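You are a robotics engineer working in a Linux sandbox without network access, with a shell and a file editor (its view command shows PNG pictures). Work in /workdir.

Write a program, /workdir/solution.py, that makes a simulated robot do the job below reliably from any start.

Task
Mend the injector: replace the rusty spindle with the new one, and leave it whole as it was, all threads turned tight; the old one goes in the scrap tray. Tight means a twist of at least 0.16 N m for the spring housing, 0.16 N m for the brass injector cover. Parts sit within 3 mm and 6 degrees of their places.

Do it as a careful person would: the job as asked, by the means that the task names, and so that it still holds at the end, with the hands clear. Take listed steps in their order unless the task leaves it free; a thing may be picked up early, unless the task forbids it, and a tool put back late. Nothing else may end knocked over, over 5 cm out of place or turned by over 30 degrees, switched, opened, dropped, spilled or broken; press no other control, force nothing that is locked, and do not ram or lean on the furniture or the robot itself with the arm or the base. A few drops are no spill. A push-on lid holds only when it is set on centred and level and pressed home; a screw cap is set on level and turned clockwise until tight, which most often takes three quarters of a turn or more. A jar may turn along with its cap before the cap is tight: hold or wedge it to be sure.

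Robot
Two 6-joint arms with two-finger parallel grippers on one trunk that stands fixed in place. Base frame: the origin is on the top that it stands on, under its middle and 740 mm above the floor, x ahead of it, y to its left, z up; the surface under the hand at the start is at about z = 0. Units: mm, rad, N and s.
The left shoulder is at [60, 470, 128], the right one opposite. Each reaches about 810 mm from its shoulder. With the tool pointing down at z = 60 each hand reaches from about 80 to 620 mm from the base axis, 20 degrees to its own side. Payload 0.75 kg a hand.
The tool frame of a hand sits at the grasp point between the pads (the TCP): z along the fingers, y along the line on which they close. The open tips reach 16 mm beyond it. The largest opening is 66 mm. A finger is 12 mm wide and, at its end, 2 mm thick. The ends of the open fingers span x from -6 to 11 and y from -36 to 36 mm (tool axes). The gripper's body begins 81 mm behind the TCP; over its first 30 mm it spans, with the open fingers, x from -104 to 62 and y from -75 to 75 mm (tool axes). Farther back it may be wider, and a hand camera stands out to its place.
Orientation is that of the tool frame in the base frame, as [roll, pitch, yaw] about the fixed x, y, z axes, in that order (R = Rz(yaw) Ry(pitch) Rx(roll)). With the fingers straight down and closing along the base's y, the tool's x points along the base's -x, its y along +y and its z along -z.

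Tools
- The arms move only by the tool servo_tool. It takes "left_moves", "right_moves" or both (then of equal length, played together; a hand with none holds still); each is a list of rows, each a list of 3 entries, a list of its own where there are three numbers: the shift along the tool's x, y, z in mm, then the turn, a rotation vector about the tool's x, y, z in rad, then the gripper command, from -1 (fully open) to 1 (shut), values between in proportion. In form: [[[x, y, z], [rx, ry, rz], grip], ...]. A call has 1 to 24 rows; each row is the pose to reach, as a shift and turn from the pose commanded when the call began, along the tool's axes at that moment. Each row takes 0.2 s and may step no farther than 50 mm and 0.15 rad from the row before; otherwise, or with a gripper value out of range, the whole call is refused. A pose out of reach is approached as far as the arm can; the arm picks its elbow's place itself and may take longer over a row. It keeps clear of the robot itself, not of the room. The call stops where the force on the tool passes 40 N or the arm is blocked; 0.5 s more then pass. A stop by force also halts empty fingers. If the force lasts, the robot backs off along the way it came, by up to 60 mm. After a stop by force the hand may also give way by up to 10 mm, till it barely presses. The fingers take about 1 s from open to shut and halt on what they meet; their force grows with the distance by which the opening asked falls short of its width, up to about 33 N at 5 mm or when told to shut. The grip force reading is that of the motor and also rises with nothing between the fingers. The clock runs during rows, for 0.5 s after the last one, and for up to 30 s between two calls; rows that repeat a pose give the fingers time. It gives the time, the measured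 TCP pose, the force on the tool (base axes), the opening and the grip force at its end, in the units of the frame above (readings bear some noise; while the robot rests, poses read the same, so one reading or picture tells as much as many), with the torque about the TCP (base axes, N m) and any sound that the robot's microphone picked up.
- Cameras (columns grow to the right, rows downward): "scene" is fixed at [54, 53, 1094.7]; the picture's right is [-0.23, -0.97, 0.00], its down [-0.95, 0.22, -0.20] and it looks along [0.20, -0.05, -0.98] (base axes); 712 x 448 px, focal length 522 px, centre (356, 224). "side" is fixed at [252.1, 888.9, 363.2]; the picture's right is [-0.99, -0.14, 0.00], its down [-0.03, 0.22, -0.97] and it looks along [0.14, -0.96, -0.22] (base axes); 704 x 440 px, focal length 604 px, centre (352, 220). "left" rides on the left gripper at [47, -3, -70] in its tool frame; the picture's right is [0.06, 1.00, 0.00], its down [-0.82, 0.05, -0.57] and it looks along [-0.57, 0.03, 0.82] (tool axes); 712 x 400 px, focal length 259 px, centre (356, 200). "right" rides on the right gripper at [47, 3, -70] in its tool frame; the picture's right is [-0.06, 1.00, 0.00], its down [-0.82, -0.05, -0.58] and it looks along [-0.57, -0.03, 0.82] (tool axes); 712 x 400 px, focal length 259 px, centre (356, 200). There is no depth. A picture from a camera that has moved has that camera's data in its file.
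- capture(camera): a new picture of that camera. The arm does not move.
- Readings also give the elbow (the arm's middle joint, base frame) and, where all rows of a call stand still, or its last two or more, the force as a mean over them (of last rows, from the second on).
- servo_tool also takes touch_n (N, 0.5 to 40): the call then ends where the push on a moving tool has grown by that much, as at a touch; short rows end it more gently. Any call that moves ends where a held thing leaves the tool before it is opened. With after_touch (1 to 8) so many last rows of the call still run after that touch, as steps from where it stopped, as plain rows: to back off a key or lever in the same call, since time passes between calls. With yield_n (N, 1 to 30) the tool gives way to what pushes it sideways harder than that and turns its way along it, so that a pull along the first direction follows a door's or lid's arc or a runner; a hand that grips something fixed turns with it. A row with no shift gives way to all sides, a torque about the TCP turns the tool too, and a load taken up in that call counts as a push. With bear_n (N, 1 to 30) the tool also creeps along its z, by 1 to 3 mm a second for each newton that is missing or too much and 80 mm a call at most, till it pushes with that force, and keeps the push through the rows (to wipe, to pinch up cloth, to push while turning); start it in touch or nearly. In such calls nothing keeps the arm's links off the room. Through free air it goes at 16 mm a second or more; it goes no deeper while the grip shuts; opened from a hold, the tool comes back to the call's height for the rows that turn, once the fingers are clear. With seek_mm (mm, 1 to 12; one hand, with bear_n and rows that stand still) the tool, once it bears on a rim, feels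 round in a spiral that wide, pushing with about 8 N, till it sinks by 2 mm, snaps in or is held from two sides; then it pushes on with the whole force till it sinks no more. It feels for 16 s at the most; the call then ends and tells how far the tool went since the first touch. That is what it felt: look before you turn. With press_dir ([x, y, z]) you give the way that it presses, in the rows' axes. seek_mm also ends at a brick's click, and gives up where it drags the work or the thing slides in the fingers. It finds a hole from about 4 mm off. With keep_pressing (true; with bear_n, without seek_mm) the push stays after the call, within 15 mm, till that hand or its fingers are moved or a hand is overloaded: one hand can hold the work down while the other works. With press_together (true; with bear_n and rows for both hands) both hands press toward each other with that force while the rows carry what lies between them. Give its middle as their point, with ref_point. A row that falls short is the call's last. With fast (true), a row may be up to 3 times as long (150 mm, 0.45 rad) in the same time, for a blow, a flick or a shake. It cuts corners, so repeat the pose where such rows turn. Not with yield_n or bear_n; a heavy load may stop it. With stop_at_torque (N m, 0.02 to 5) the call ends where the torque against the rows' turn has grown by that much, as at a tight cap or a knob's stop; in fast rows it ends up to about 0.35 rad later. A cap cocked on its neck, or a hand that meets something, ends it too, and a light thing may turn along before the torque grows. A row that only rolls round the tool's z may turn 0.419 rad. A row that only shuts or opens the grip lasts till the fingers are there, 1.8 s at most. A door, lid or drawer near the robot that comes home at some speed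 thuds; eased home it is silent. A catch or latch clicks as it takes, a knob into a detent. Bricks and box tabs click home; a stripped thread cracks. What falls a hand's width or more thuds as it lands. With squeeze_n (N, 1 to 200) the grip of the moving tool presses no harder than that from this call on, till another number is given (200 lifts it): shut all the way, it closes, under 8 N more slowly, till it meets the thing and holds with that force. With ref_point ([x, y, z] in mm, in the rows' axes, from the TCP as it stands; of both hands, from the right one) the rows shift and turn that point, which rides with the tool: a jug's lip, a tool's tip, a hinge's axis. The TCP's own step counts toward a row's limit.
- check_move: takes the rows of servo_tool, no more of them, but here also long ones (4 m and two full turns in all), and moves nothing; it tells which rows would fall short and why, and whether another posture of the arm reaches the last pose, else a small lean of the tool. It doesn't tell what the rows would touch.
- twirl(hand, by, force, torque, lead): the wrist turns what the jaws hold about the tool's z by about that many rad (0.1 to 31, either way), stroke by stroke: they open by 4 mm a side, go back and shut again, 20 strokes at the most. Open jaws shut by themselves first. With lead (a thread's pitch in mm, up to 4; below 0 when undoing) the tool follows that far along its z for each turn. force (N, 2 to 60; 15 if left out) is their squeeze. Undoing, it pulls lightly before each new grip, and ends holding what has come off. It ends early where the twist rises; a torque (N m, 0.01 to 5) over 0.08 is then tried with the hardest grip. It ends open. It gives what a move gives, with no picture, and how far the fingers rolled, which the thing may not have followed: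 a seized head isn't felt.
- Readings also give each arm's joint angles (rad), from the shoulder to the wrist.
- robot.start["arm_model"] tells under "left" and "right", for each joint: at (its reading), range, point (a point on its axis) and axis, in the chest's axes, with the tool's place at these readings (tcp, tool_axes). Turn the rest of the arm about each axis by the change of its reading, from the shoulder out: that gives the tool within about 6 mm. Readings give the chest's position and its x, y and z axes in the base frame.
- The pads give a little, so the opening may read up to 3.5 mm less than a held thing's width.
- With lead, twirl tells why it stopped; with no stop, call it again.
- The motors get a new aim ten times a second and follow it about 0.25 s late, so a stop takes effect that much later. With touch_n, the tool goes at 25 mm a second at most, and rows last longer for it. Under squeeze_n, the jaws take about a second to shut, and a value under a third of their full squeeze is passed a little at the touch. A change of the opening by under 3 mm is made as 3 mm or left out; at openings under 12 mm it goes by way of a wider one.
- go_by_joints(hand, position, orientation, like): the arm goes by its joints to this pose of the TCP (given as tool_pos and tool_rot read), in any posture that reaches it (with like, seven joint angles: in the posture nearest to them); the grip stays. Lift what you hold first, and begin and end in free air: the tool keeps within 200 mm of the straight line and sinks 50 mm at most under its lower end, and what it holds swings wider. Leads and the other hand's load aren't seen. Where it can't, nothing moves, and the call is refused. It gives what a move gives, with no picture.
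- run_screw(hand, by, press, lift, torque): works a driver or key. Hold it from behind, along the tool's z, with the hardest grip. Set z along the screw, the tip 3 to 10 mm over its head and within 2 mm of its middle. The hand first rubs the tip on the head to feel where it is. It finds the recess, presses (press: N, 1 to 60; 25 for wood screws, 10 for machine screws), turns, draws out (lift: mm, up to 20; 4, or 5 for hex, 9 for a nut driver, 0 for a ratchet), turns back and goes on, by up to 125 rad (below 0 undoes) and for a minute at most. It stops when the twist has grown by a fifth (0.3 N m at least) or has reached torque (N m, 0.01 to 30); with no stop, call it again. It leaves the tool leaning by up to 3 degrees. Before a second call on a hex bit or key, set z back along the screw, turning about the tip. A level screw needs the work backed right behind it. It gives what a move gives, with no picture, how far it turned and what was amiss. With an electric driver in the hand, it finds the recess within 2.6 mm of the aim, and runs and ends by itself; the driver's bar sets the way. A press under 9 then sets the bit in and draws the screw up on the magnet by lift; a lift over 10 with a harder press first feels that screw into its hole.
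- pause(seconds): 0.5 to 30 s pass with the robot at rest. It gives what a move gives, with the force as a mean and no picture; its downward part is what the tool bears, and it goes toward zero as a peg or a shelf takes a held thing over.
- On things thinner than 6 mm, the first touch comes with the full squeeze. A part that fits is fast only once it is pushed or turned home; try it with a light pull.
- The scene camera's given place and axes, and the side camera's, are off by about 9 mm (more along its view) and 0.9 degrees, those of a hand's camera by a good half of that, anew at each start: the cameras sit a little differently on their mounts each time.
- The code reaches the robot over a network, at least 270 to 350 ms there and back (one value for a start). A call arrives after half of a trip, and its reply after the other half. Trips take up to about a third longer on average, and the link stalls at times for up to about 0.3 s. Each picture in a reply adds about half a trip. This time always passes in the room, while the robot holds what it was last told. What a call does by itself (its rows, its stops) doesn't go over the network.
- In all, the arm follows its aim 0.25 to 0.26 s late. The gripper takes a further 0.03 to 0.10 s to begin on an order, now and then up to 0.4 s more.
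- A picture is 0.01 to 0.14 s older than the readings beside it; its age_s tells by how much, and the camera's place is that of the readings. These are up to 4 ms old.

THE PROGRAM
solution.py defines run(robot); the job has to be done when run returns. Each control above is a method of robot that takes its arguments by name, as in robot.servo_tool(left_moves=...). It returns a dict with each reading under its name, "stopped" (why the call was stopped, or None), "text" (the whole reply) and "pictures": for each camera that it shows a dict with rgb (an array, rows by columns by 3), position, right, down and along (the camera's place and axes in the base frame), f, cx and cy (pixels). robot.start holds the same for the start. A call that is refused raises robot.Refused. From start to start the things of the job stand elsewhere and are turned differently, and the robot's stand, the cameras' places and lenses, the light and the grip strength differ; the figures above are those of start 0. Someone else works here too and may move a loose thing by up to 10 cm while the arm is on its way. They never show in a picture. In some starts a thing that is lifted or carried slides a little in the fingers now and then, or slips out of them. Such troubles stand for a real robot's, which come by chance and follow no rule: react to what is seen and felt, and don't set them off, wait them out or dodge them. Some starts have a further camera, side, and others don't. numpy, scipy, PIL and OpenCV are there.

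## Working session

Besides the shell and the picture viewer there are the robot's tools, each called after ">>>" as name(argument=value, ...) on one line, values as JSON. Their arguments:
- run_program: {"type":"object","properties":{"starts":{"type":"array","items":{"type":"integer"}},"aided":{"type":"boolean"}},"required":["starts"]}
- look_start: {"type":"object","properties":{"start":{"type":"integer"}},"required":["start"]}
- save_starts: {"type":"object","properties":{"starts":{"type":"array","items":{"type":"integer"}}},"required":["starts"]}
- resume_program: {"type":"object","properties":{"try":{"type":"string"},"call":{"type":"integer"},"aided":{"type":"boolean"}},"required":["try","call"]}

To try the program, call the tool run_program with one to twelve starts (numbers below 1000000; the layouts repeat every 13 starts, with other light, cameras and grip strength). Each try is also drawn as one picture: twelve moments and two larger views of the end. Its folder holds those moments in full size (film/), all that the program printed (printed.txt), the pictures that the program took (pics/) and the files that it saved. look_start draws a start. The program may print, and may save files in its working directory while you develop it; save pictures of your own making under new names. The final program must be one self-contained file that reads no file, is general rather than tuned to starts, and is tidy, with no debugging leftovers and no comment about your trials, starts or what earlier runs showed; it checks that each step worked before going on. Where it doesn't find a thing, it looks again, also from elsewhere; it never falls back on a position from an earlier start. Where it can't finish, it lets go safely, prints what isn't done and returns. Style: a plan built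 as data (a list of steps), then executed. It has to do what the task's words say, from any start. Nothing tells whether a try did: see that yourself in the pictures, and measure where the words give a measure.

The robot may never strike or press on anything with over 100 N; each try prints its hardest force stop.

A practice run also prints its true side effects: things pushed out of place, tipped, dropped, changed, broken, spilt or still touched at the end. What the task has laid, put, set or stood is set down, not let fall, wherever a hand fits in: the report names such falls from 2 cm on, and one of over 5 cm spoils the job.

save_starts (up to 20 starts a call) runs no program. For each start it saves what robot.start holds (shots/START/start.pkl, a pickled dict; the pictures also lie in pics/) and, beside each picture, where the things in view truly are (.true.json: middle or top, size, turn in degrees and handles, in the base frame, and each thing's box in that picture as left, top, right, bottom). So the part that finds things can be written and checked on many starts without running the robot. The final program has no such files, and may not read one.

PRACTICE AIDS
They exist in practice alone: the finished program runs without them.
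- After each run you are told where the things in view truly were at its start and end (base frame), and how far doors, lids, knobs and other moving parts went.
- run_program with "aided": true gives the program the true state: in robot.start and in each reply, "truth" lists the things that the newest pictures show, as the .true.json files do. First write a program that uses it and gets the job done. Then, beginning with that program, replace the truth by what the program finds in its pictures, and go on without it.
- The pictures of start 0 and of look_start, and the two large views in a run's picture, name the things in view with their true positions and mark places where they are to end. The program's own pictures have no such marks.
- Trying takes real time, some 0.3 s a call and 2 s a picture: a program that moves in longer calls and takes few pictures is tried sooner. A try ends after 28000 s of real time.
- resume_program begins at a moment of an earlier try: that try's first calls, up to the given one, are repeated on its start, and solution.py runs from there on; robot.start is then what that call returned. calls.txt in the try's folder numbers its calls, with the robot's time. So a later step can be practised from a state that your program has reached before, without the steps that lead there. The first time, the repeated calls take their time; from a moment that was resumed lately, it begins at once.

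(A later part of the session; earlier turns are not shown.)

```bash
                self.ruled_out.append(self.last_seen[thing])
            raise Trouble(f"the {thing.name} is not where it was")
        self.notice(views)
        return views

    # -- holding

    def drop_if_gone(self):
        """Forget the held part if it has left the fingers."""
        if self.part and self.arm.width < 0.5 * self.grip.width:
            self.poses[self.part] = self.arm.tool @ self.grip.hold
            self.lose(self.part)
            self.part = None

    def check_grip(self):
        part = self.part
        self.drop_if_gone()
        if not self.part:
            raise Trouble(f"the {part.name} has left the fingers")

    def hold_seen(self):
        """The part's pose in the tool frame as a new picture shows it, or None."""
        view = self.arm.look()
        guess, pad = view.tool @ self.grip.hold.moved(self.bias), view.tool @ Pose(self.part.pad, np.eye(3))
        near, far = (fit_outline(self.part.shape, guess, [view], self.solids(self.part), pad, freedom)
                     for freedom in ([2, 0.7, 2, 0.02, 0.06, 0], [4, 0.7, 7, 0.02, 0.2, 0]))
        fit = far if far.support > near.support + 0.05 else near
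        trace("measure", self.part.name, (view.tool.inverse() @ fit.pose).p - self.bias, np.degrees(turn_of((view.tool.inverse() @ fit.pose).R @ self.grip.hold.R.T)), [round(f.support, 2) for f in (near, far)], fit.extent)
        return view.tool.inverse() @ fit.pose if fit.support > SEEN - 0.1 else None

    def measure(self):
        """See how the part sits in the fingers now."""
        self.check_grip()
        seen = self.hold_seen()
        if seen:
            self.grip = Grip(seen.moved(-self.bias), self.grip.width)
        self.poses[self.part] = self.arm.tool @ self.grip.hold

    def tool_for(self, pose):
        """The tool pose that puts the held part at a pose."""
        return pose @ self.grip.hold.inverse()

    # -- taking

    def reach_round(self, part, tool, grip):
        """Bring the open fingers down round a part, following it in the picture."""
        arm, self.aim = self.arm, tool
        self.travel(self.space().above(tool))
        arm.grip(grip.opening)
        top = self.poses[part].outer(part.skin()).max(0)[2]
        for rise in (top + 6 - tool.outer(arm.TIP)[2], 0):
            arm.glide(tool.moved(EZ * rise), 8)
            before = self.poses[part].p
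            if not self.refit(part, [arm.look()], 1.5):
                self.lose(part)
                raise Trouble(f"the {part.name} is no longer there")
            tool = tool.moved(self.poses[part].p - before)
            arm.settle(tool.moved(EZ * rise), part.pad, across=1.0)

    def close_on(self, part, grip):
        self.arm.grip(0)
        trace("closed", part.name, self.arm.width)
        if abs(self.arm.width + 1 - grip.width) > 3.5:
            raise Trouble(f"the fingers did not close properly on the {part.name}")

    def take(self, part, goals):
        """Take a loose part up with a grip that suits one of the goal poses."""
        self.inspect(part)
        arm, solids = self.arm, self.solids(part)
        start = Station(arm, solids, spins(self.poses[part]))
        grip = best_grip(part.grips, start, Station(arm, solids, goals, FELT))[1]
        if not grip:
            raise Trouble(f"there is no way to take the {part.name}")
        trace("  way", arm.side, grip.handicap, start.cost(grip), arm.joints(start.pose(grip) @ grip.hold.inverse()))
        self.reach_round(part, start.pose(grip) @ grip.hold.inverse(), grip)
        known = arm.tool.inner(part.middle(self.poses[part]))
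        self.close_on(part, grip)
        self.part, self.grip, self.bias = part, grip, np.zeros(3)
        seen = self.hold_seen()
        if seen:
            sight = unit(known - arm.mount.p)
            self.bias = sight * np.clip(sight @ (part.middle(seen) - known), -3, 3)
            self.grip = Grip(seen.moved(-self.bias), grip.width)
            trace("bias", part.name, self.bias, part.middle(seen) - known)
        self.rise()
        self.measure()

    # -- placing

    def placing(self, goals):
        return Station(self.arm, self.solids(self.part), goals, FELT)

    def carry(self, goals):
        """Carry the part to above the goal pose that suits the hand best, and tell which one that is."""
        station = self.placing(goals)
        if station.cost(self.grip) == np.inf:
            raise Trouble(f"the hand has no room to place the {self.part.name}")
        goal = station.pose(self.grip)
        self.aim = self.tool_for(goal)
        self.travel(self.space().above(self.aim))
        self.measure()
        return goal

    def let_go(self):
        self.poses[self.part] = self.arm.tool @ self.grip.hold
        self.part = None
        self.arm.relax()
        self.arm.grip(self.grip.opening)

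    def set_down(self, goals, holder=None):
        """Set the part down gently in one of the goal poses, which may be in a holder."""
        arm, part = self.arm, self.part
        goal = self.carry(goals)
        if holder and not self.refit(holder, [arm.look()], 2):
            self.lose(holder)
            raise Trouble(f"the {holder.name} is no longer there")
        arm.glide(self.tool_for(goal.moved(14 * EZ)), 10)
        self.measure()
        arm.settle(self.tool_for(goal.moved(10 * EZ)), self.grip.hold.p, across=2.0, along=2.0)
        arm.lower(self.tool_for(goal), 2.5)
        self.check_grip()
        trace("down", part.name, arm.tool.outer(self.grip.hold.p) - goal.p)
        self.let_go()
        place = np.r_[part.middle(self.poses[part])[:2], 0]
        self.poses[part] = max((rest.moved(place) for rest in part.rests), key=lambda rest: rest.axis @ goal.axis)
        self.rise()

    def free_spots(self, part):
        """Bare places within the working arm's reach, the handiest first."""
        points, room = self.bare
        gaps = self.solids(part).distance(points + 20 * EZ)
        x, y, _ = self.arms[0].base().inner(points).T
        reach = np.hypot(x, y)
        usable = (gaps > 28) & (reach < 620) & (np.abs(np.arctan2(y, x)) < JOINT_HIGH[0] - 0.04)
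        merit = (1.5 * np.minimum(gaps, 80) + 0.5 * np.minimum(room, 70) - 0.5 * length(points - self.poses[STAND].p)
                 + 0.7 * np.minimum(reach, 300) - 0.5 * np.maximum(reach, 480))
        if NEW_SPINDLE in self.poses and part is not NEW_SPINDLE:
            merit += 0.7 * np.minimum(length(points - self.poses[NEW_SPINDLE].p), 220)
        spots = []
        for point in points[usable][np.argsort(-merit[usable])]:
            if all(length(point - spot) > 22 for spot in spots):
                spots.append(point)
        return spots

    def resting_places(self, part, rests, cost_of):
        """Sets of like poses in which a part can rest on the handiest free places, the cheapest first."""
        solids, skin, options = self.solids(part), part.skin(), []
        for spot in self.free_spots(part):
            choices = [spins(rest.moved(spot)) for rest in rests if solids.distance(rest.outer(skin) + spot).min() > 15]
            costs = [cost_of(poses) for poses in choices]
            if min(costs, default=np.inf) < np.inf:
                options.append((min(costs) + 0.3 * len(options), choices[np.argmin(costs)]))
            if len(options) == 8:
                break
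        return [poses for _, poses in sorted(options, key=lambda option: option[0])]

    def leaves_room(self, part, pose):
        """Whether the new spindle can still be taken to its seat while a part rests at a pose."""
        if part is NEW_SPINDLE or NEW_SPINDLE not in self.poses or self.on_injector(NEW_SPINDLE):
            return True
        solids = Solids(self.solids(NEW_SPINDLE, *INJECTOR_PARTS[:3], part).pieces
                        + [pose.outer(piece) for piece in part.pieces])
        start = Station(self.arms[0], solids, spins(self.poses[NEW_SPINDLE]))
        end = Station(self.arms[0], solids, spins(self.seat(NEW_SPINDLE)), FELT)
        return best_grip(NEW_SPINDLE.grips, start, end)[1] is not None

    def parking(self, part, grip):
        """Poses on a free place in which the hand can leave a part; standing, if it can."""
        solids = self.solids(part)
        for rests in [part.rests[:1]] * part.stands_firm + [part.rests[1::2]]:
            places = self.resting_places(part, rests, lambda poses: Station(self.arm, solids, poses, FELT).cost(grip))
            if places:
                return next((poses for poses in places if self.leaves_room(part, poses[0])), places[0])
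        raise Trouble(f"there is no free place for the {part.name}")

    def park(self):
        """Leave the held part on a free place."""
        part = self.part
        self.set_down(self.parking(part, self.grip))
        if not self.refit(part, [self.arm.look()], 3):
            self.inspect(part)

    def bring_near(self, part, goals, receiver, gone=()):
        """See to it that an arm can take a part to one of the goal poses, once the things named as gone are so.

        Where it cannot, the part is first laid down elsewhere, by either arm."""
        if self.part:
            self.park()
        self.find(part)
        now, then = self.solids(part), self.solids(part, *gone)
        end = Station(receiver, then, goals, FELT)

        def onward(poses):
            return best_grip(part.grips, Station(receiver, then, poses), end)[0]

        if onward(spins(self.poses[part])) < np.inf:
            return
        for arm in self.arms:
            start = Station(arm, now, spins(self.poses[part]))
            grips = [grip for grip in part.grips if start.cost(grip) < np.inf]

            def both_moves(poses):
                cost = best_grip(grips, start, Station(arm, now, poses, FELT))[0]
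                return cost + onward(poses) if cost < np.inf else cost

            places = self.resting_places(part, part.rests[1::2], both_moves) if grips else []
            if places:
                trace("relay", arm.side, places[0][0].p, places[0][0].axis, both_moves(places[0]))
                self.use(arm)
                self.take(part, places[0])
                return self.set_down(places[0])
        self.lose(part)
        raise Trouble(f"the {part.name} is out of reach")

    def fetch(self, part, goals, arms):
        """Have a part in the hand of one of the arms, held so that it can go to one of the goal poses."""
        if self.part and self.arm in arms and self.placing(goals).cost(self.grip) < np.inf:
            return
        for arm in arms:
            end = Station(arm, self.solids(part), goals, FELT)
            if any(end.cost(grip) < np.inf for grip in part.grips):
                self.bring_near(part, goals, arm)
                self.use(arm)
                return self.take(part, goals)
        raise Trouble(f"no hand can bring the {part.name} to its place")
EOF
cat > ../src/80_job.py <<'EOF'


# ---------------------------------------------------------------- the steps of the job

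STROKE = 1.5  # the wrist turns this far either way
# Twists beyond the friction of the wrist, in N m: where the strokes end, what is aimed at, and what will do.
STOP_TWIST, FULL_TWIST, LEAST_TWIST = 0.2, 0.33, 0.2


class Job(Bench):
    """Each step can be begun again from wherever a trouble has left it."""

    def find_injector(self):
        for arm in self.arms:
            self.use(arm)
            views, centre = self.survey_views, np.array([300, 0.25 * arm.shoulder[1]])
            for thing in (LEAFLET, TRAY):
                self.search(thing, views, centre, 550)
            solids = self.solids(STAND, COVER)
            guesses = tinted_poses(COVER, [standing(0, 0, COVER.seat)], views, solids, centre, 550, 12)
            guesses += [standing(*pose.p[:2], COVER.seat)
                        for pose in tinted_poses(STAND, STAND.rests, views, solids, centre, 550, 3)]
            cover = best_of(COVER, guesses, views, solids)
            if cover:
                self.poses[COVER] = cover
                guesses = [rest.moved(cover.p * [1, 1, 0]) for rest in STAND.rests]
                stand = best_of(STAND, guesses, views, self.solids(STAND))
                if stand:
                    self.poses[STAND] = stand
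                    self.search(BLOCK, views, centre, 550)
                    return
        for arm in self.arms:
            arm.wood = None
        self.survey_views = []
        raise Trouble("the injector is nowhere to be seen")

    def survey(self):
        """Refine the working arm's calibration round the injector, and map what is there."""
        centre = self.poses[STAND].p
        self.arms.sort(key=lambda arm: length(arm.shoulder - centre))
        self.use(self.arms[0])
        views = [view for view in self.survey_views if view.arm is self.arm]
        views += self.look_around(centre + 60 * EZ, 180, 7, 50)
        for yaw in YAWS[::8]:
            views += self.look_around(centre + 140 * heading(yaw + 1.5), 105, 1)
        if not calibrate(self.arm, views):
            raise Trouble("the close views of the bench do not agree")
        self.survey_views = views
        for thing in list(self.poses):
            if not self.refit(thing, views, 4):
                self.search(thing, views, centre, 550)
        for thing in (LEAFLET, TRAY, BLOCK, NEW_SPINDLE):
            if thing not in self.poses:
                self.search(thing, views, centre * [1, 0.5, 0], 330)
        for part in INJECTOR_PARTS:
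            self.poses[part] = self.seat(part, part.seat)
        self.bare = bare_places(views, centre)

    def lay_ready(self, part):
        """Make sure that a new part lies where the working arm can take it to its seat."""
        self.bring_near(part, spins(self.seat(part)), self.arms[0], INJECTOR_PARTS)
        self.use(self.arms[0])
        self.inspect(part)

    # -- threads

    def ready_to_turn(self, part):
        """Bring the fingers round a threaded part; tells the grip and the wrist angles that bound a stroke."""
        arm, height = self.arms[0], part.holds[0]
        self.use(arm)
        self.inspect(part)
        pad = self.poses[part].outer([0, 0, height])
        x, y, _ = pad - arm.shoulder
        leans = [about_z(np.arctan2(y, x)) @ turn(EX * lean) @ DOWN for lean in sorted(spread(0.13, 0.005), key=abs)]
        tools = [Pose(pad - R @ part.pad, R) for R in leans]
        tool = next((tool for tool in tools if within_limits(arm.joints(tool) * [1.002, 1, 1, 1, 1, 1])), None)
        if not tool:
            raise Trouble(f"the {part.name} is out of reach")
        grip = part.grips[0]
        self.reach_round(part, tool, grip)
        space = Space(arm, self.solids(part), grip.opening)
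        blocked = [angle for angle in spread(STROKE, 0.25) if space.gaps(np.r_[arm.q[:5], angle]).min() < 0]
        low = max([-STROKE] + [angle + 0.25 for angle in blocked if angle < 0])
        high = min([STROKE] + [angle - 0.25 for angle in blocked if angle >= 0])
        if high - low < 0.5:
            raise Trouble(f"the hand has no room to turn the {part.name}")
        return grip, low, high

    def unscrew(self, part):
        """Undo a threaded part stroke by stroke, till a light pull lifts it off."""
        grip, low, high = self.ready_to_turn(part)
        arm, turned, needed = self.arm, 0.0, 2 * np.pi * THREAD_TURNS
        while turned < 2 * needed:
            arm.roll(high)
            self.close_on(part, grip)
            stopped = arm.roll(low, **({"stop_at_torque": 0.4} if turned else {}))
            turned += max(high - arm.q[5], 0.5)
            trace("stroke", turned, stopped, arm.twist(), arm.tool.p)
            if stopped or turned > needed + 0.3:
                before = arm.tool
                arm.glide(before.moved(20 * EZ), 4, free=False)
                trace("pull", arm.tool.p - before.p)
                if arm.tool.p[2] > before.p[2] + 6:
                    self.part, self.bias = part, np.zeros(3)
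                    self.grip = Grip(part.held(part.holds[0] - THREAD_LENGTH, 0), grip.width)
                    self.rise()
                    return self.measure()
                arm.glide(before, 4, free=False)
            arm.grip(grip.opening)
        raise Trouble(f"the {part.name} does not come off")

    def draw_tight(self, high, friction):
        """Turn on in small steps till the twist is full; tells whether the thread has taken enough."""
        arm, twists = self.arm, [0.0, 0.0]
        while arm.q[5] < high and twists[-1] < FULL_TWIST and len(twists) < 40:
            arm.roll(arm.q[5] + arm.lag[5] + 0.025)
            twists.append(-arm.twist() - friction)
            trace("snug", arm.q[5], arm.lag[5], twists[-1])
        return sorted(twists)[-2] > LEAST_TWIST

    def tighten(self, part):
        """Screw a part down stroke by stroke till it stops, then draw it up tight."""
        self.find(part)
        if self.part or not self.on_injector(part):
            self.fit(part)
        grip, low, high = self.ready_to_turn(part)
        arm, turned, stopped, tight, frictions = self.arm, 0.0, None, False, [0.1]
        while not tight and turned < 4 * np.pi * THREAD_TURNS:
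            arm.roll(low)
            self.close_on(part, grip)
            if stopped:
                stopped, tight = None, self.draw_tight(high, np.median(frictions))
            else:
                stopped = arm.roll(high, 0.15, stop_at_torque=STOP_TWIST)
                frictions += [] if stopped else [-arm.twist()]
            turned += max(arm.q[5] - low, 1.0)
            trace("stroke", turned, stopped, arm.twist(), arm.tool.p)
            arm.grip(grip.opening)
        self.rise()
        if not tight:
            self.take(part, spins(self.seat(part)))
            raise Trouble(f"the thread of the {part.name} does not take")
        self.poses[part] = self.seat(part, part.seat)
        self.inspect(part)
        if abs(self.poses[part].p[2] - part.seat) > 2.5:
            raise Trouble(f"the {part.name} is not screwed home")

    # -- parts off and on

    def set_aside(self, part):
        """Take a part off the injector and stand it on a free place."""
        self.find(part)
        if not self.part and self.on_injector(part):
            self.use(self.arms[0])
            if part.threaded:
                self.unscrew(part)
            else:
                self.take(part, self.parking(part, part.grips[0]))
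        if self.part:
            self.park()

    def tray_poses(self, part):
        floor = np.r_[self.poses[TRAY].p[:2], TRAY_FLOOR]
        return [part.resting(floor, about_z(yaw) @ about_y(tip)) for yaw in YAWS for tip in (-1.2, 1.2)]

    def in_tray(self, part):
        return np.all(np.abs(self.poses[TRAY].inner(part.middle(self.poses[part]))) < [59, 44, 28])

    def draw_out(self, part):
        """Take a part that is to be scrapped off the injector."""
        self.find(TRAY)
        self.find(part)
        if not self.part and self.on_injector(part):
            self.fetch(part, self.tray_poses(part), self.arms)

    def scrap(self, part):
        """Lay a part in the scrap tray."""
        self.find(TRAY)
        self.find(part)
        if self.part or not self.in_tray(part):
            self.fetch(part, self.tray_poses(part), self.arms)
            self.inspect(TRAY)
            self.set_down(self.tray_poses(part), TRAY)
            self.lose(part)
            if not self.search(part, self.inspect(TRAY), self.last_seen[part], 150) or not self.in_tray(part):
                raise Trouble(f"the {part.name} is not in the tray")
        self.lose(part)

    def fit(self, part):
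        """Slide a part onto the injector's axis till it rests on its seat."""
        seat = self.seat(part)
        self.find(part)
        if self.part or length(self.poses[part].p - seat.p) > SEATED:
            self.fetch(part, spins(seat), self.arms[:1])
            self.slide_on(part, self.carry(spins(seat)))
        self.inspect(part)
        if length(self.poses[part].p - seat.p) > SEATED:
            raise Trouble(f"the {part.name} does not sit on its seat")

    def slide_on(self, part, seat):
        arm, rest = self.arm, seat.p[2]

        def at(height):
            return self.tool_for(seat.moved((height - rest) * EZ))

        arm.glide(at(part.mouth + 7), 6)
        self.measure()
        arm.settle(at(part.mouth + 3), self.grip.hold.p)
        trace("aligned", part.name, arm.tool.outer(self.grip.hold.p) - seat.p)
        for height in np.arange(rest + 7, part.mouth - 3, 10)[::-1]:
            arm.glide(at(height), 2, free=False)
            trace("  want", height, arm.tool.outer(self.grip.hold.p) - seat.p * [1, 1, 0])
            if arm.tool.p[2] > at(height).p[2] + 8:
                break
        else:
            if part.threaded:
                arm.settle(at(rest + 7), self.grip.hold.p, along=3.0, tries=3)
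                trace("  at thread", arm.tool.outer(self.grip.hold.p) - seat.p)
            arm.lower(at(rest), 2)
        self.measure()
        pose = self.poses[part]
        trace("inserted", part.name, pose.p - seat.p, pose.axis)
        if pose.p[2] > min(rest + 8, part.mouth - 4) or length(part.middle(pose) - part.middle(seat)) > 9:
            raise Trouble(f"the {part.name} did not slide on")
        self.let_go()
        self.poses[part] = seat
        self.rise()

    # -- getting clear

    def get_clear(self):
        """After a trouble: free the fingers unless they carry a part, lift the hand, and shun what it was after."""
        if self.aim:
            self.arm.shunned.append(self.aim)
            self.aim = None
        self.arm.grip(self.arm.opening)
        self.drop_if_gone()
        if not self.part and self.arm.opening == 0:
            self.arm.grip(self.arm.width + PLAY)
        self.rise()

    def empty_hand(self):
        self.get_clear()
        if self.part:
            self.park()


# ---------------------------------------------------------------- the plan

@dataclass
class Step:
    """A step of the plan.  The steps after a vital one cannot be done without it."""
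    title: str
    action: callable
    things: tuple = ()
    vital: bool = True


PLAN = [
    Step("find the injector", Job.find_injector),
    Step("survey the bench round it", Job.survey),
    Step("lay the new spindle ready", Job.lay_ready, (NEW_SPINDLE,)),
    Step("unscrew the cover and set it aside", Job.set_aside, (COVER,)),
    Step("unscrew the spring housing and set it aside", Job.set_aside, (HOUSING,)),
    Step("set the collar aside", Job.set_aside, (COLLAR,)),
    Step("set the spring aside", Job.set_aside, (SPRING,)),
    Step("draw the rusty spindle out", Job.draw_out, (RUSTY_SPINDLE,)),
    Step("lay the rusty spindle in the scrap tray", Job.scrap, (RUSTY_SPINDLE,), vital=False),
    Step("fit the new spindle", Job.fit, (NEW_SPINDLE,)),
    Step("fit the spring", Job.fit, (SPRING,)),
    Step("fit the collar", Job.fit, (COLLAR,)),
    Step("fit the spring housing", Job.fit, (HOUSING,)),
    Step("tighten the spring housing", Job.tighten, (HOUSING,)),
    Step("fit the cover", Job.fit, (COVER,)),
    Step("tighten the cover", Job.tighten, (COVER,)),
]
LET_GO = Step("put down what the hand holds", Job.empty_hand)
WITHDRAW = Step("withdraw the hand", Job.go_home)
ATTEMPTS = 7


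def run(robot):
    job = Job(robot)

    def done(step):
        for attempt in range(ATTEMPTS):
            try:
                trace("==", step.title, attempt, job.arm.reply["clock"])
                if attempt:
                    job.get_clear()
                step.action(job, *step.things)
                return True
            except (Trouble, robot.Refused) as trouble:
                print(f"Trouble in the step '{step.title}': {trouble}")
        return False

    undone = []
    for index, step in enumerate(PLAN):
        if not done(step):
            undone.append(step)
            if not done(LET_GO) or step.vital:
                undone += PLAN[index + 1:]
                break
    if not done(WITHDRAW):
        undone.append(WITHDRAW)
    print("Not done: " + "; ".join(step.title for step in undone) if undone else "The injector is mended.")
EOF
cat > e_tmp.py <<'EOF'
from ed import edit
edit('60_space.py',"TRAVEL_ROOM = 15.0\n","TRAVEL_ROOM = 15.0\nFELT = 4.0  # the last of a held part's way down, which is not planned but felt\n",
'''    """The poses that a part may have at one end of a move, and what they cost an arm with each grip.

    A part is brought to within a slack of its pose; the last of the way is felt."""
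''','''    """The poses that a part may have at one end of a move, and what it costs an arm to be within a slack above."""
''')
edit('80_job.py',"STROKE = 1.5  # the wrist turns this far either way\n","SEATED = 2.5  # a part this near its seat sits on it\nSTROKE = 1.5  # the wrist turns this far either way\n")
EOF
python3 e_tmp.py; sed -i 's/J.hold.p,J.hold.R/J.grip.hold.p,J.grip.hold.R/' log.py; sed -i "s/j.hold=Pose(\*v.d\['held'\]\[1:\]); j.width=v.w+1/j.grip=Grip(Pose(*v.d['held'][1:]),v.w+1)/" t0.py; sed -i "s/if 'centre' in t}/if 'centre' in t and t['name'] not in ('carton','wax tin')}/" log.py; ./build.sh log.py; python3 -m pyflakes sol.py 2>&1 | head
cat > t14.py <<'EOF'
from t0 import *
sol.trace=lambda *a:None
for run in sys.argv[1:]:
    V=load(run); v=[x for x in V if x.tag.startswith('unscrew')][0]
    j=jobat(v); S=[x for x in V if x.tag.startswith('survey')]; j.bare=bare_places(S,j.poses[STAND].p)
    class Stop(Exception): pass
    def use(arm): j.arm=arm
    def take(part,goals): print('  relay by',j.arm.side,'to',part.middle(goals[0]),goals[0].axis)
    def sd(goals): j.poses[NEW_SPINDLE]=goals[0]
    j.use,j.take,j.set_down=use,take,sd
    t=time.time(); j.bring_near(NEW_SPINDLE,spins(j.seat(NEW_SPINDLE)),j.arms[0],INJECTOR_PARTS); j.arm=j.arms[0]
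    out=[run,'%.1fs'%(time.time()-t)]
    for p in INJECTOR_PARTS[:0:-1]:
        t=time.time(); g=j.parking(p,p.grips[0]); c=Station(j.arm,j.solids(p),g,FELT).cost(p.grips[0]); j.poses[p]=g[0]; out+=[g[0].p.round()[:2],'c%.1f %.1fs'%(c,time.time()-t)]
    so=j.solids(RUSTY_SPINDLE); c,g=best_grip(RUSTY_SPINDLE.grips,Station(j.arm,so,spins(j.poses[RUSTY_SPINDLE])),Station(j.arm,so,j.tray_poses(RUSTY_SPINDLE),FELT)); out+=['rusty %.1f'%c]
    del j.poses[RUSTY_SPINDLE]
    so=j.solids(NEW_SPINDLE); c,g=best_grip(NEW_SPINDLE.grips,Station(j.arm,so,spins(j.poses[NEW_SPINDLE])),Station(j.arm,so,spins(j.seat(NEW_SPINDLE)),FELT)); out+=['new %.1f'%c]
    print(*out)
EOF
python3 t14.py 018_start{1,3,4,5,6,7,8,11,12} 017_start{2,9,10}
```

```text
python3.13: No module named pyflakes
018_start1 0.2s [266. 329.] c0.1 11.2s [306. 289.] c0.5 0.5s [116. 279.] c4.8 0.5s [186. 319.] c2.1 0.5s rusty 6.0 new 2.1
018_start3 0.4s [197. 290.] c0.2 6.3s [217. 220.] c0.3 1.2s [117. 270.] c5.2 1.0s [247. 350.] c2.3 1.0s rusty 7.8 new 7.4
018_start4 0.4s [157. 320.] c0.1 4.6s [357.   0.] c0.1 0.8s [217.  90.] c4.2 0.7s [317. -40.] c3.5 0.6s rusty 7.3 new 6.2
018_start5 0.2s [350. 190.] c0.2 11.1s [300. 330.] c0.1 0.9s [350. 100.] c3.5 0.8s [340. 260.] c2.3 0.7s rusty 5.7 new 2.3
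  relay by right to [346.71 177.3   10.4 ] [-0.   -0.99 -0.16]
018_start6 4.2s [197.  67.] c1.2 2.8s [347. 427.] c0.1 1.2s [147. 167.] c5.2 0.8s [287. 347.] c1.7 0.8s rusty 5.9 new 13.1
018_start7 0.4s [281. 271.] c0.0 8.1s [291. 131.] c0.0 1.0s [281. 381.] c3.5 0.9s [361. 451.] c1.7 0.9s rusty 7.1 new 6.3
018_start8 0.2s [234. 349.] c0.0 8.1s [274. 289.] c0.3 0.8s [164. 319.] c4.0 0.8s [264.  89.] c2.1 0.7s rusty 7.1 new 4.0
018_start11 0.1s [296. 340.] c0.0 1.6s [336. 260.] c0.3 0.7s [136. 200.] c4.9 0.6s [346. 170.] c1.7 0.6s rusty 6.1 new 17.9
018_start12 0.0s [474. 197.] c0.1 1.5s [344. 347.] c0.1 1.1s [454. 287.] c3.5 1.2s [214. 217.] c1.7 1.2s rusty 5.6 new 29.4
017_start2 0.3s [267. 253.] c0.1 6.4s [277. 143.] c0.1 0.9s [247. 353.] c3.5 1.0s [317. 193.] c2.3 0.8s rusty 7.0 new 6.1
017_start9 0.2s [348. 132.] c0.1 10.3s [278. 342.] c0.0 0.6s [338. 252.] c4.0 0.6s [328. 302.] c2.1 0.6s rusty 6.5 new 3.3
017_start10 0.4s [334. 128.] c0.1 11.6s [334. 238.] c0.0 1.1s [274.  88.] c4.1 1.0s [324. 338.] c1.7 1.1s rusty 6.5 new 4.0
```

```bash
cd /workdir && wc -l src/* && cat dev/build.sh && cat dev/sum.sh && cat src/10_base.py src/05_dbg.txt src/20_view.py
```

```text
    5 src/05_dbg.txt
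  141 src/10_base.py
  159 src/20_view.py
  116 src/25_fit.py
  228 src/30_arm.py
  141 src/40_things.py
  115 src/50_find.py
  143 src/60_space.py
  387 src/70_bench.py
  307 src/80_job.py
 1742 total
#!/bin/bash
# usage: build.sh [dev files]
cd /workdir/src
{ cat 10_base.py 05_dbg.txt; for f in [2-9]*.py; do cat $f; done; } > /workdir/dev/sol.py
{ cat /workdir/dev/sol.py; for f in "$@"; do cat /workdir/dev/$f; done; } > /workdir/solution.py
python3 -c "import ast;ast.parse(open('/workdir/solution.py').read())"
#!/bin/bash
for d in "$@"; do echo "######## $d"; grep -a "^== .* [1-9] [0-9.]*$\|~\|^!!\|^end" /workdir/runs/$d/log.txt | grep -v "torque grew" | cut -c1-${W:-190}; done
"""Replace the rusty spindle of the injector with the new one.

The arm first calibrates itself and its hand camera on the grain of the bench.  Every part is then
found, measured in the hand and checked in its place by fitting its outline to hand pictures.
Units are mm, rad, N and s; the bench top is z = 0.
"""
import itertools
from dataclasses import dataclass
from functools import cached_property, lru_cache

import cv2
import numpy as np
from scipy.optimize import least_squares
from scipy.spatial import ConvexHull
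from scipy.spatial.transform import Rotation


class Trouble(Exception):
    """A step did not work out; the message tells why."""


# ---------------------------------------------------------------- geometry

EX, EY, EZ = np.eye(3)
DOWN = np.diag([-1.0, 1.0, -1.0])


def turn(vector):
    return Rotation.from_rotvec(vector).as_matrix()


def turn_of(matrix):
    return Rotation.from_matrix(matrix).as_rotvec()


def about_z(angle):
    c, s = np.cos(angle), np.sin(angle)
    return np.array([[c, -s, 0], [s, c, 0], [0, 0, 1.0]])


def about_y(angle):
    c, s = np.cos(angle), np.sin(angle)
    return np.array([[c, 0, s], [0, 1.0, 0], [-s, 0, c]])


def length(v):
    return np.linalg.norm(v, axis=-1)


def unit(v):
    v = np.asarray(v, float)
    return v / np.maximum(length(v), 1e-9)[..., None]


def heading(angle):
    return np.array([np.cos(angle), np.sin(angle), 0.0])


def angle_between(a, b):
    return float(np.arctan2(length(np.cross(a, b)), a @ b))


def swing(a, b):
    """The shortest turn that takes the direction a to the direction b."""
    pivot = np.cross(a, b)
    if length(pivot) < 1e-9:
        pivot = np.cross(a, EX if abs(a[0]) < 0.9 else EY)
    return turn(unit(pivot) * angle_between(a, b))


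def grid(*axes):
    return np.stack(np.meshgrid(*axes, indexing="ij"), -1).reshape(-1, len(axes)).astype(float)


def spread(half, step):
    count = int(round(half / step))
    return np.arange(-count, count + 1) * step


@dataclass
class Pose:
    """A frame: its origin p and its axes, the columns of R."""
    p: np.ndarray
    R: np.ndarray

    @property
    def axis(self):
        return self.R[:, 2]

    def __matmul__(self, other):
        return Pose(self.p + self.R @ other.p, self.R @ other.R)

    def inverse(self):
        return Pose(-self.R.T @ self.p, self.R.T)

    def outer(self, points):
        return np.asarray(points, float) @ self.R.T + self.p

    def inner(self, points):
        return (np.asarray(points, float) - self.p) @ self.R

    def moved(self, shift):
        return Pose(self.p + shift, self.R)


def standing(x, y, z=0.0, yaw=0.0):
    return Pose(np.array([x, y, z], float), about_z(yaw))



def ring(radius, z, x=0.0, y=0.0, count=12):
    return np.array([[x, y, z] + radius * heading(2 * np.pi * k / count) for k in range(count)])


def drum(radius, low, high, x=0.0, y=0.0):
    return np.vstack([ring(radius, low, x, y), ring(radius, high, x, y)])


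class Solids:
    """Convex pieces, each given by its corners."""

    def __init__(self, pieces):
        self.pieces = pieces
        faces = [np.unique(ConvexHull(corners).equations.round(4), axis=0) for corners in pieces]
        self.starts = np.cumsum([0] + [len(f) for f in faces[:-1]])
        self.faces = np.vstack(faces)

    def beyond(self, points):
        return points @ self.faces[:, :3].T + self.faces[:, 3]

    def distance(self, points):
        return np.maximum.reduceat(self.beyond(points), self.starts, -1).min(-1)

    def hide(self, points, eye):
        """Which of the points they hide from the eye."""
        near, far = self.beyond(points) + 1, self.beyond(eye) + 1
        crossing = near / np.where(np.abs(near - far) < 1e-6, 1e-6, near - far)
        enter = np.maximum.reduceat(np.where(far < near + 1e-6, crossing, 0), self.starts, -1)
        leave = np.minimum.reduceat(np.where(far < near + 1e-6, 1, crossing), self.starts, -1)
        return (np.maximum(enter, 0) < np.minimum(leave, 1)).any(-1)

import pickle as _pickle, time as _time
np.set_printoptions(suppress=True, precision=2, linewidth=200)
_T0=_time.time()
def trace(*a):
    print(*[('%.2f'%x if isinstance(x,float) else x) for x in a], flush=True)
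# ---------------------------------------------------------------- pictures

# Convex pieces of a finger as (x, y outward from its pad, z) in the tool frame.
FINGER_PIECES = (
    [(x, y, z) for xs, ys, z in (((-3, 9), (0, 2.5), 16.5), ((-33, 21), (0, 15), -42)) for x in xs for y in ys],
    [(x, y, z) for xs, ys, z in (((-20, 22), (0, 18), -38), ((-33, 29), (0, 30), -47), ((-25, 25), (0, 70), -64))
     for x in xs for y in ys])
# Edges are sought in brightness and in two colour contrasts.
EDGE_COLOURS = np.array([[0.4, 0.4, 0.2], [1.5, -1.5, 0], [0.6, 0.6, -1.2]])


def sample(image, pixels, outside=0.0):
    """The image's values at the given pixel positions (last axis: column, row)."""
    flat = np.asarray(pixels, np.float32).reshape(-1, 2)
    padded = np.zeros(((len(flat) // 1000 + 1) * 1000, 2), np.float32)
    padded[:len(flat)] = np.clip(flat, -1e4, 1e4)
    values = cv2.remap(image, padded.reshape(-1, 1000, 2), None, cv2.INTER_LINEAR,
                       borderMode=cv2.BORDER_CONSTANT, borderValue=outside)
    return values.reshape((-1,) + image.shape[2:])[:len(flat)].reshape(pixels.shape[:-1] + image.shape[2:])


class View:
    """A picture with the pose of its camera."""

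    def __init__(self, picture, camera):
        self.rgb = np.ascontiguousarray(picture["rgb"], np.uint8)
        self.camera = camera
        self.f = float(picture["f"])
        self.centre = np.array([picture["cx"], picture["cy"]], float) - 0.5
        self.clear = np.zeros(self.rgb.shape[:2], np.uint8)
        self.clear[2:-2, 2:-2] = 1
        self.arm = self.q = self.tool = None

    def project(self, points):
        local = self.camera.inner(points)
        return local[..., :2] / np.maximum(local[..., 2:], 3.0) * self.f + self.centre

    def rays(self, pixels):
        flat = (np.asarray(pixels, float) - self.centre) / self.f
        return np.concatenate([flat, np.ones(flat.shape[:-1] + (1,))], -1)

    def hide_fingers(self, width):
        for piece, side in itertools.product(FINGER_PIECES, (1, -1)):
            corners = (np.array(piece) + [0, width / 2 + 0.2, 0]) * [1, side, 1]
            pixels = np.round(self.project(self.tool.outer(corners))).astype(np.int32)
            cv2.fillConvexPoly(self.clear, cv2.convexHull(pixels), 0)

    def plan_view(self, image, corner, size, scale, height=0.0):
        """The image laid out on a level plane; column u, row v shows the point corner + scale * (u, v)."""
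        lens = np.array([[self.f, 0, self.centre[0]], [0, self.f, self.centre[1]], [0, 0, 1]])
        plane = np.c_[EX * scale, EY * scale, np.r_[corner, height] - self.camera.p]
        homography = lens @ self.camera.R.T @ plane
        flat = cv2.warpPerspective(image, homography, size, flags=cv2.INTER_LINEAR | cv2.WARP_INVERSE_MAP)
        u, v = np.arange(size[0]), np.arange(size[1])[:, None]
        flat[homography[2, 0] * u + homography[2, 1] * v + homography[2, 2] <= 1] = 0
        return flat

    def uncovered(self, solids, height):
        """Where the picture shows neither the fingers nor what the solids have above a height."""
        free = self.clear.copy()
        for corners in solids.pieces:
            upper = np.maximum(corners, [-np.inf, -np.inf, height])
            if corners[:, 2].max() > height and self.camera.inner(upper)[:, 2].min() > 5:
                cv2.fillConvexPoly(free, cv2.convexHull(np.round(self.project(upper)).astype(np.int32)), 0)
        return free

    def tinted(self, tint, colours):
        """From 0 to 1: how far each colour differs from the bench's wood in the way of the tint."""
        redness, blueness, low, high = tint
        red, green, blue = np.moveaxis(np.log((colours + np.float32(8)) / np.float32(self.arm.wood + 8)), -1, 0)
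        amount = (redness * (red - green) + blueness * (blue - green) - low) / (high - low)
        return np.clip(amount, 0, 1) * np.clip(3 * green + 4.5, 0, 1)

    @lru_cache(maxsize=22)
    def gradients(self, blur):
        """Products gx gx, gx gy, gy gy of the colour gradients, which tell how strong an edge is in any direction."""
        logs = cv2.GaussianBlur(cv2.log(self.rgb + np.float32(25)), (0, 0), blur)
        channels = cv2.transform(logs, EDGE_COLOURS * np.hypot(blur, 1.2) / 8)
        gx, gy = cv2.Sobel(channels, -1, 1, 0), cv2.Sobel(channels, -1, 0, 1)
        return cv2.merge([cv2.transform(product, np.ones((1, 3))) for product in (gx * gx, gx * gy, gy * gy)])

    def edge_strength(self, pixels, normals, blur):
        """From 0 to 1: how clearly the picture has an edge with the given normal at each position."""
        xx, xy, yy = np.moveaxis(sample(self.gradients(blur), pixels), -1, 0)
        across = xx * normals[..., 0] ** 2 + 2 * xy * normals[..., 0] * normals[..., 1] + yy * normals[..., 1] ** 2
        strength = np.sqrt(np.maximum(across - 3 * (xx + yy - across), 0))
        return strength / (strength + 0.1)

    @cached_property
    def grain(self):
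        """Distinct spots of the bench's grain: their rough places, their pixels and their descriptors."""
        scale = np.clip(self.camera.p[2] / 300, 0.7, 1.2)
        corner = self.camera.p[:2] + self.camera.axis[:2] * min(self.camera.p[2], 300) * 0.7 - 330 * scale
        grey = cv2.cvtColor(self.plan_view(self.rgb, corner, (660, 660), scale), cv2.COLOR_RGB2GRAY)
        usable = cv2.erode(self.plan_view(self.clear, corner, (660, 660), scale), np.ones((11, 11), np.uint8))
        grey = cv2.convertScaleAbs(grey, alpha=130 / max(np.median(grey[usable > 0]), 20) if usable.any() else 1)
        points, descriptors = cv2.SIFT_create(1500, contrastThreshold=0.015).detectAndCompute(grey, usable)
        places = np.array([point.pt for point in points]).reshape(-1, 2) * scale + corner
        return places, self.project(np.c_[places, np.zeros(len(places))]), descriptors


# ---------------------------------------------------------------- calibration

def shared_grain(first, second):
    """Pixels in two views that show the same spots of the bench top."""
    (places_a, pixels_a, marks_a), (places_b, pixels_b, marks_b) = first.grain, second.grain
    none = np.zeros((0, 2)), np.zeros((0, 2))
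    if min(len(places_a), len(places_b)) < 20:
        return none
    pairs = np.array([(best.queryIdx, best.trainIdx)
                      for best, runner_up in cv2.BFMatcher().knnMatch(marks_a, marks_b, k=2)
                      if best.distance < 0.75 * runner_up.distance], int).reshape(-1, 2)
    pairs = pairs[length(places_a[pairs[:, 0]] - places_b[pairs[:, 1]]) < 70]
    if len(pairs) < 15:
        return none
    a, b = pixels_a[pairs[:, 0]], pixels_b[pairs[:, 1]]
    agreeing = cv2.findHomography(a, b, cv2.RANSAC, 1.5)[1]
    if agreeing is None or agreeing.sum() < 15:
        return none
    return a[agreeing.ravel() > 0], b[agreeing.ravel() > 0]


def calibrate(arm, views):
    """Find the arm's errors that make the views agree on the bench top.  Other arms' views stay as they are."""
    View.gradients.cache_clear()
    matches = [(i, j, *shared_grain(views[i], views[j])) for i, j in itertools.combinations(range(len(views)), 2)
               if arm in (views[i].arm, views[j].arm)]
    matches = [(i, j, a[::len(a) // 80 + 1], b[::len(a) // 80 + 1]) for i, j, a, b in matches if len(a)]
    if len(matches) < 10:
        return False
    first, second = (np.concatenate([np.full(len(match[2]), match[k]) for match in matches]) for k in (0, 1))
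    rays = np.concatenate([views[i].rays(a) for i, _, a, _ in matches])
    seen = np.concatenate([views[j].rays(b)[:, :2] for _, j, _, b in matches])

    def misfit(scaled):
        cameras = [arm.camera_at(view.q, scaled * arm.ERROR_SIZES) if view.arm is arm else view.camera
                   for view in views]
        p, R = np.array([camera.p for camera in cameras]), np.array([camera.R for camera in cameras])
        out = np.einsum("nab,nb->na", R[first], rays)
        spots = p[first] - out * (p[first, 2] / out[:, 2])[:, None]
        local = np.einsum("nab,na->nb", R[second], spots - p[second])
        return np.r_[((local[:, :2] / local[:, 2:] - seen) * views[0].f / 2).ravel(), scaled]

    scaled = arm.errors / arm.ERROR_SIZES
    for tolerance in (3.0, 0.3):
        scaled = least_squares(misfit, scaled, loss="soft_l1", f_scale=tolerance, max_nfev=40).x
    typical = 2 * np.median(length(misfit(scaled)[:-len(scaled)].reshape(-1, 2)))
    trace("calibrate", len(matches), len(rays), typical, scaled * arm.ERROR_SIZES * np.where(arm.ERROR_SIZES < 1, 1e3, 1))
    if typical > 1.2:
        return False
    arm.errors = scaled * arm.ERROR_SIZES
    arm.wood = np.median(np.vstack([sample(cv2.blur(views[j].rgb, (15, 15)), b)
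                                    for _, j, _, b in matches if views[j].arm is arm]), 0)
    for view in views:
        if view.arm is arm:
            view.camera, view.tool = arm.camera_at(view.q), arm.tool_at(view.q)
    return True
```

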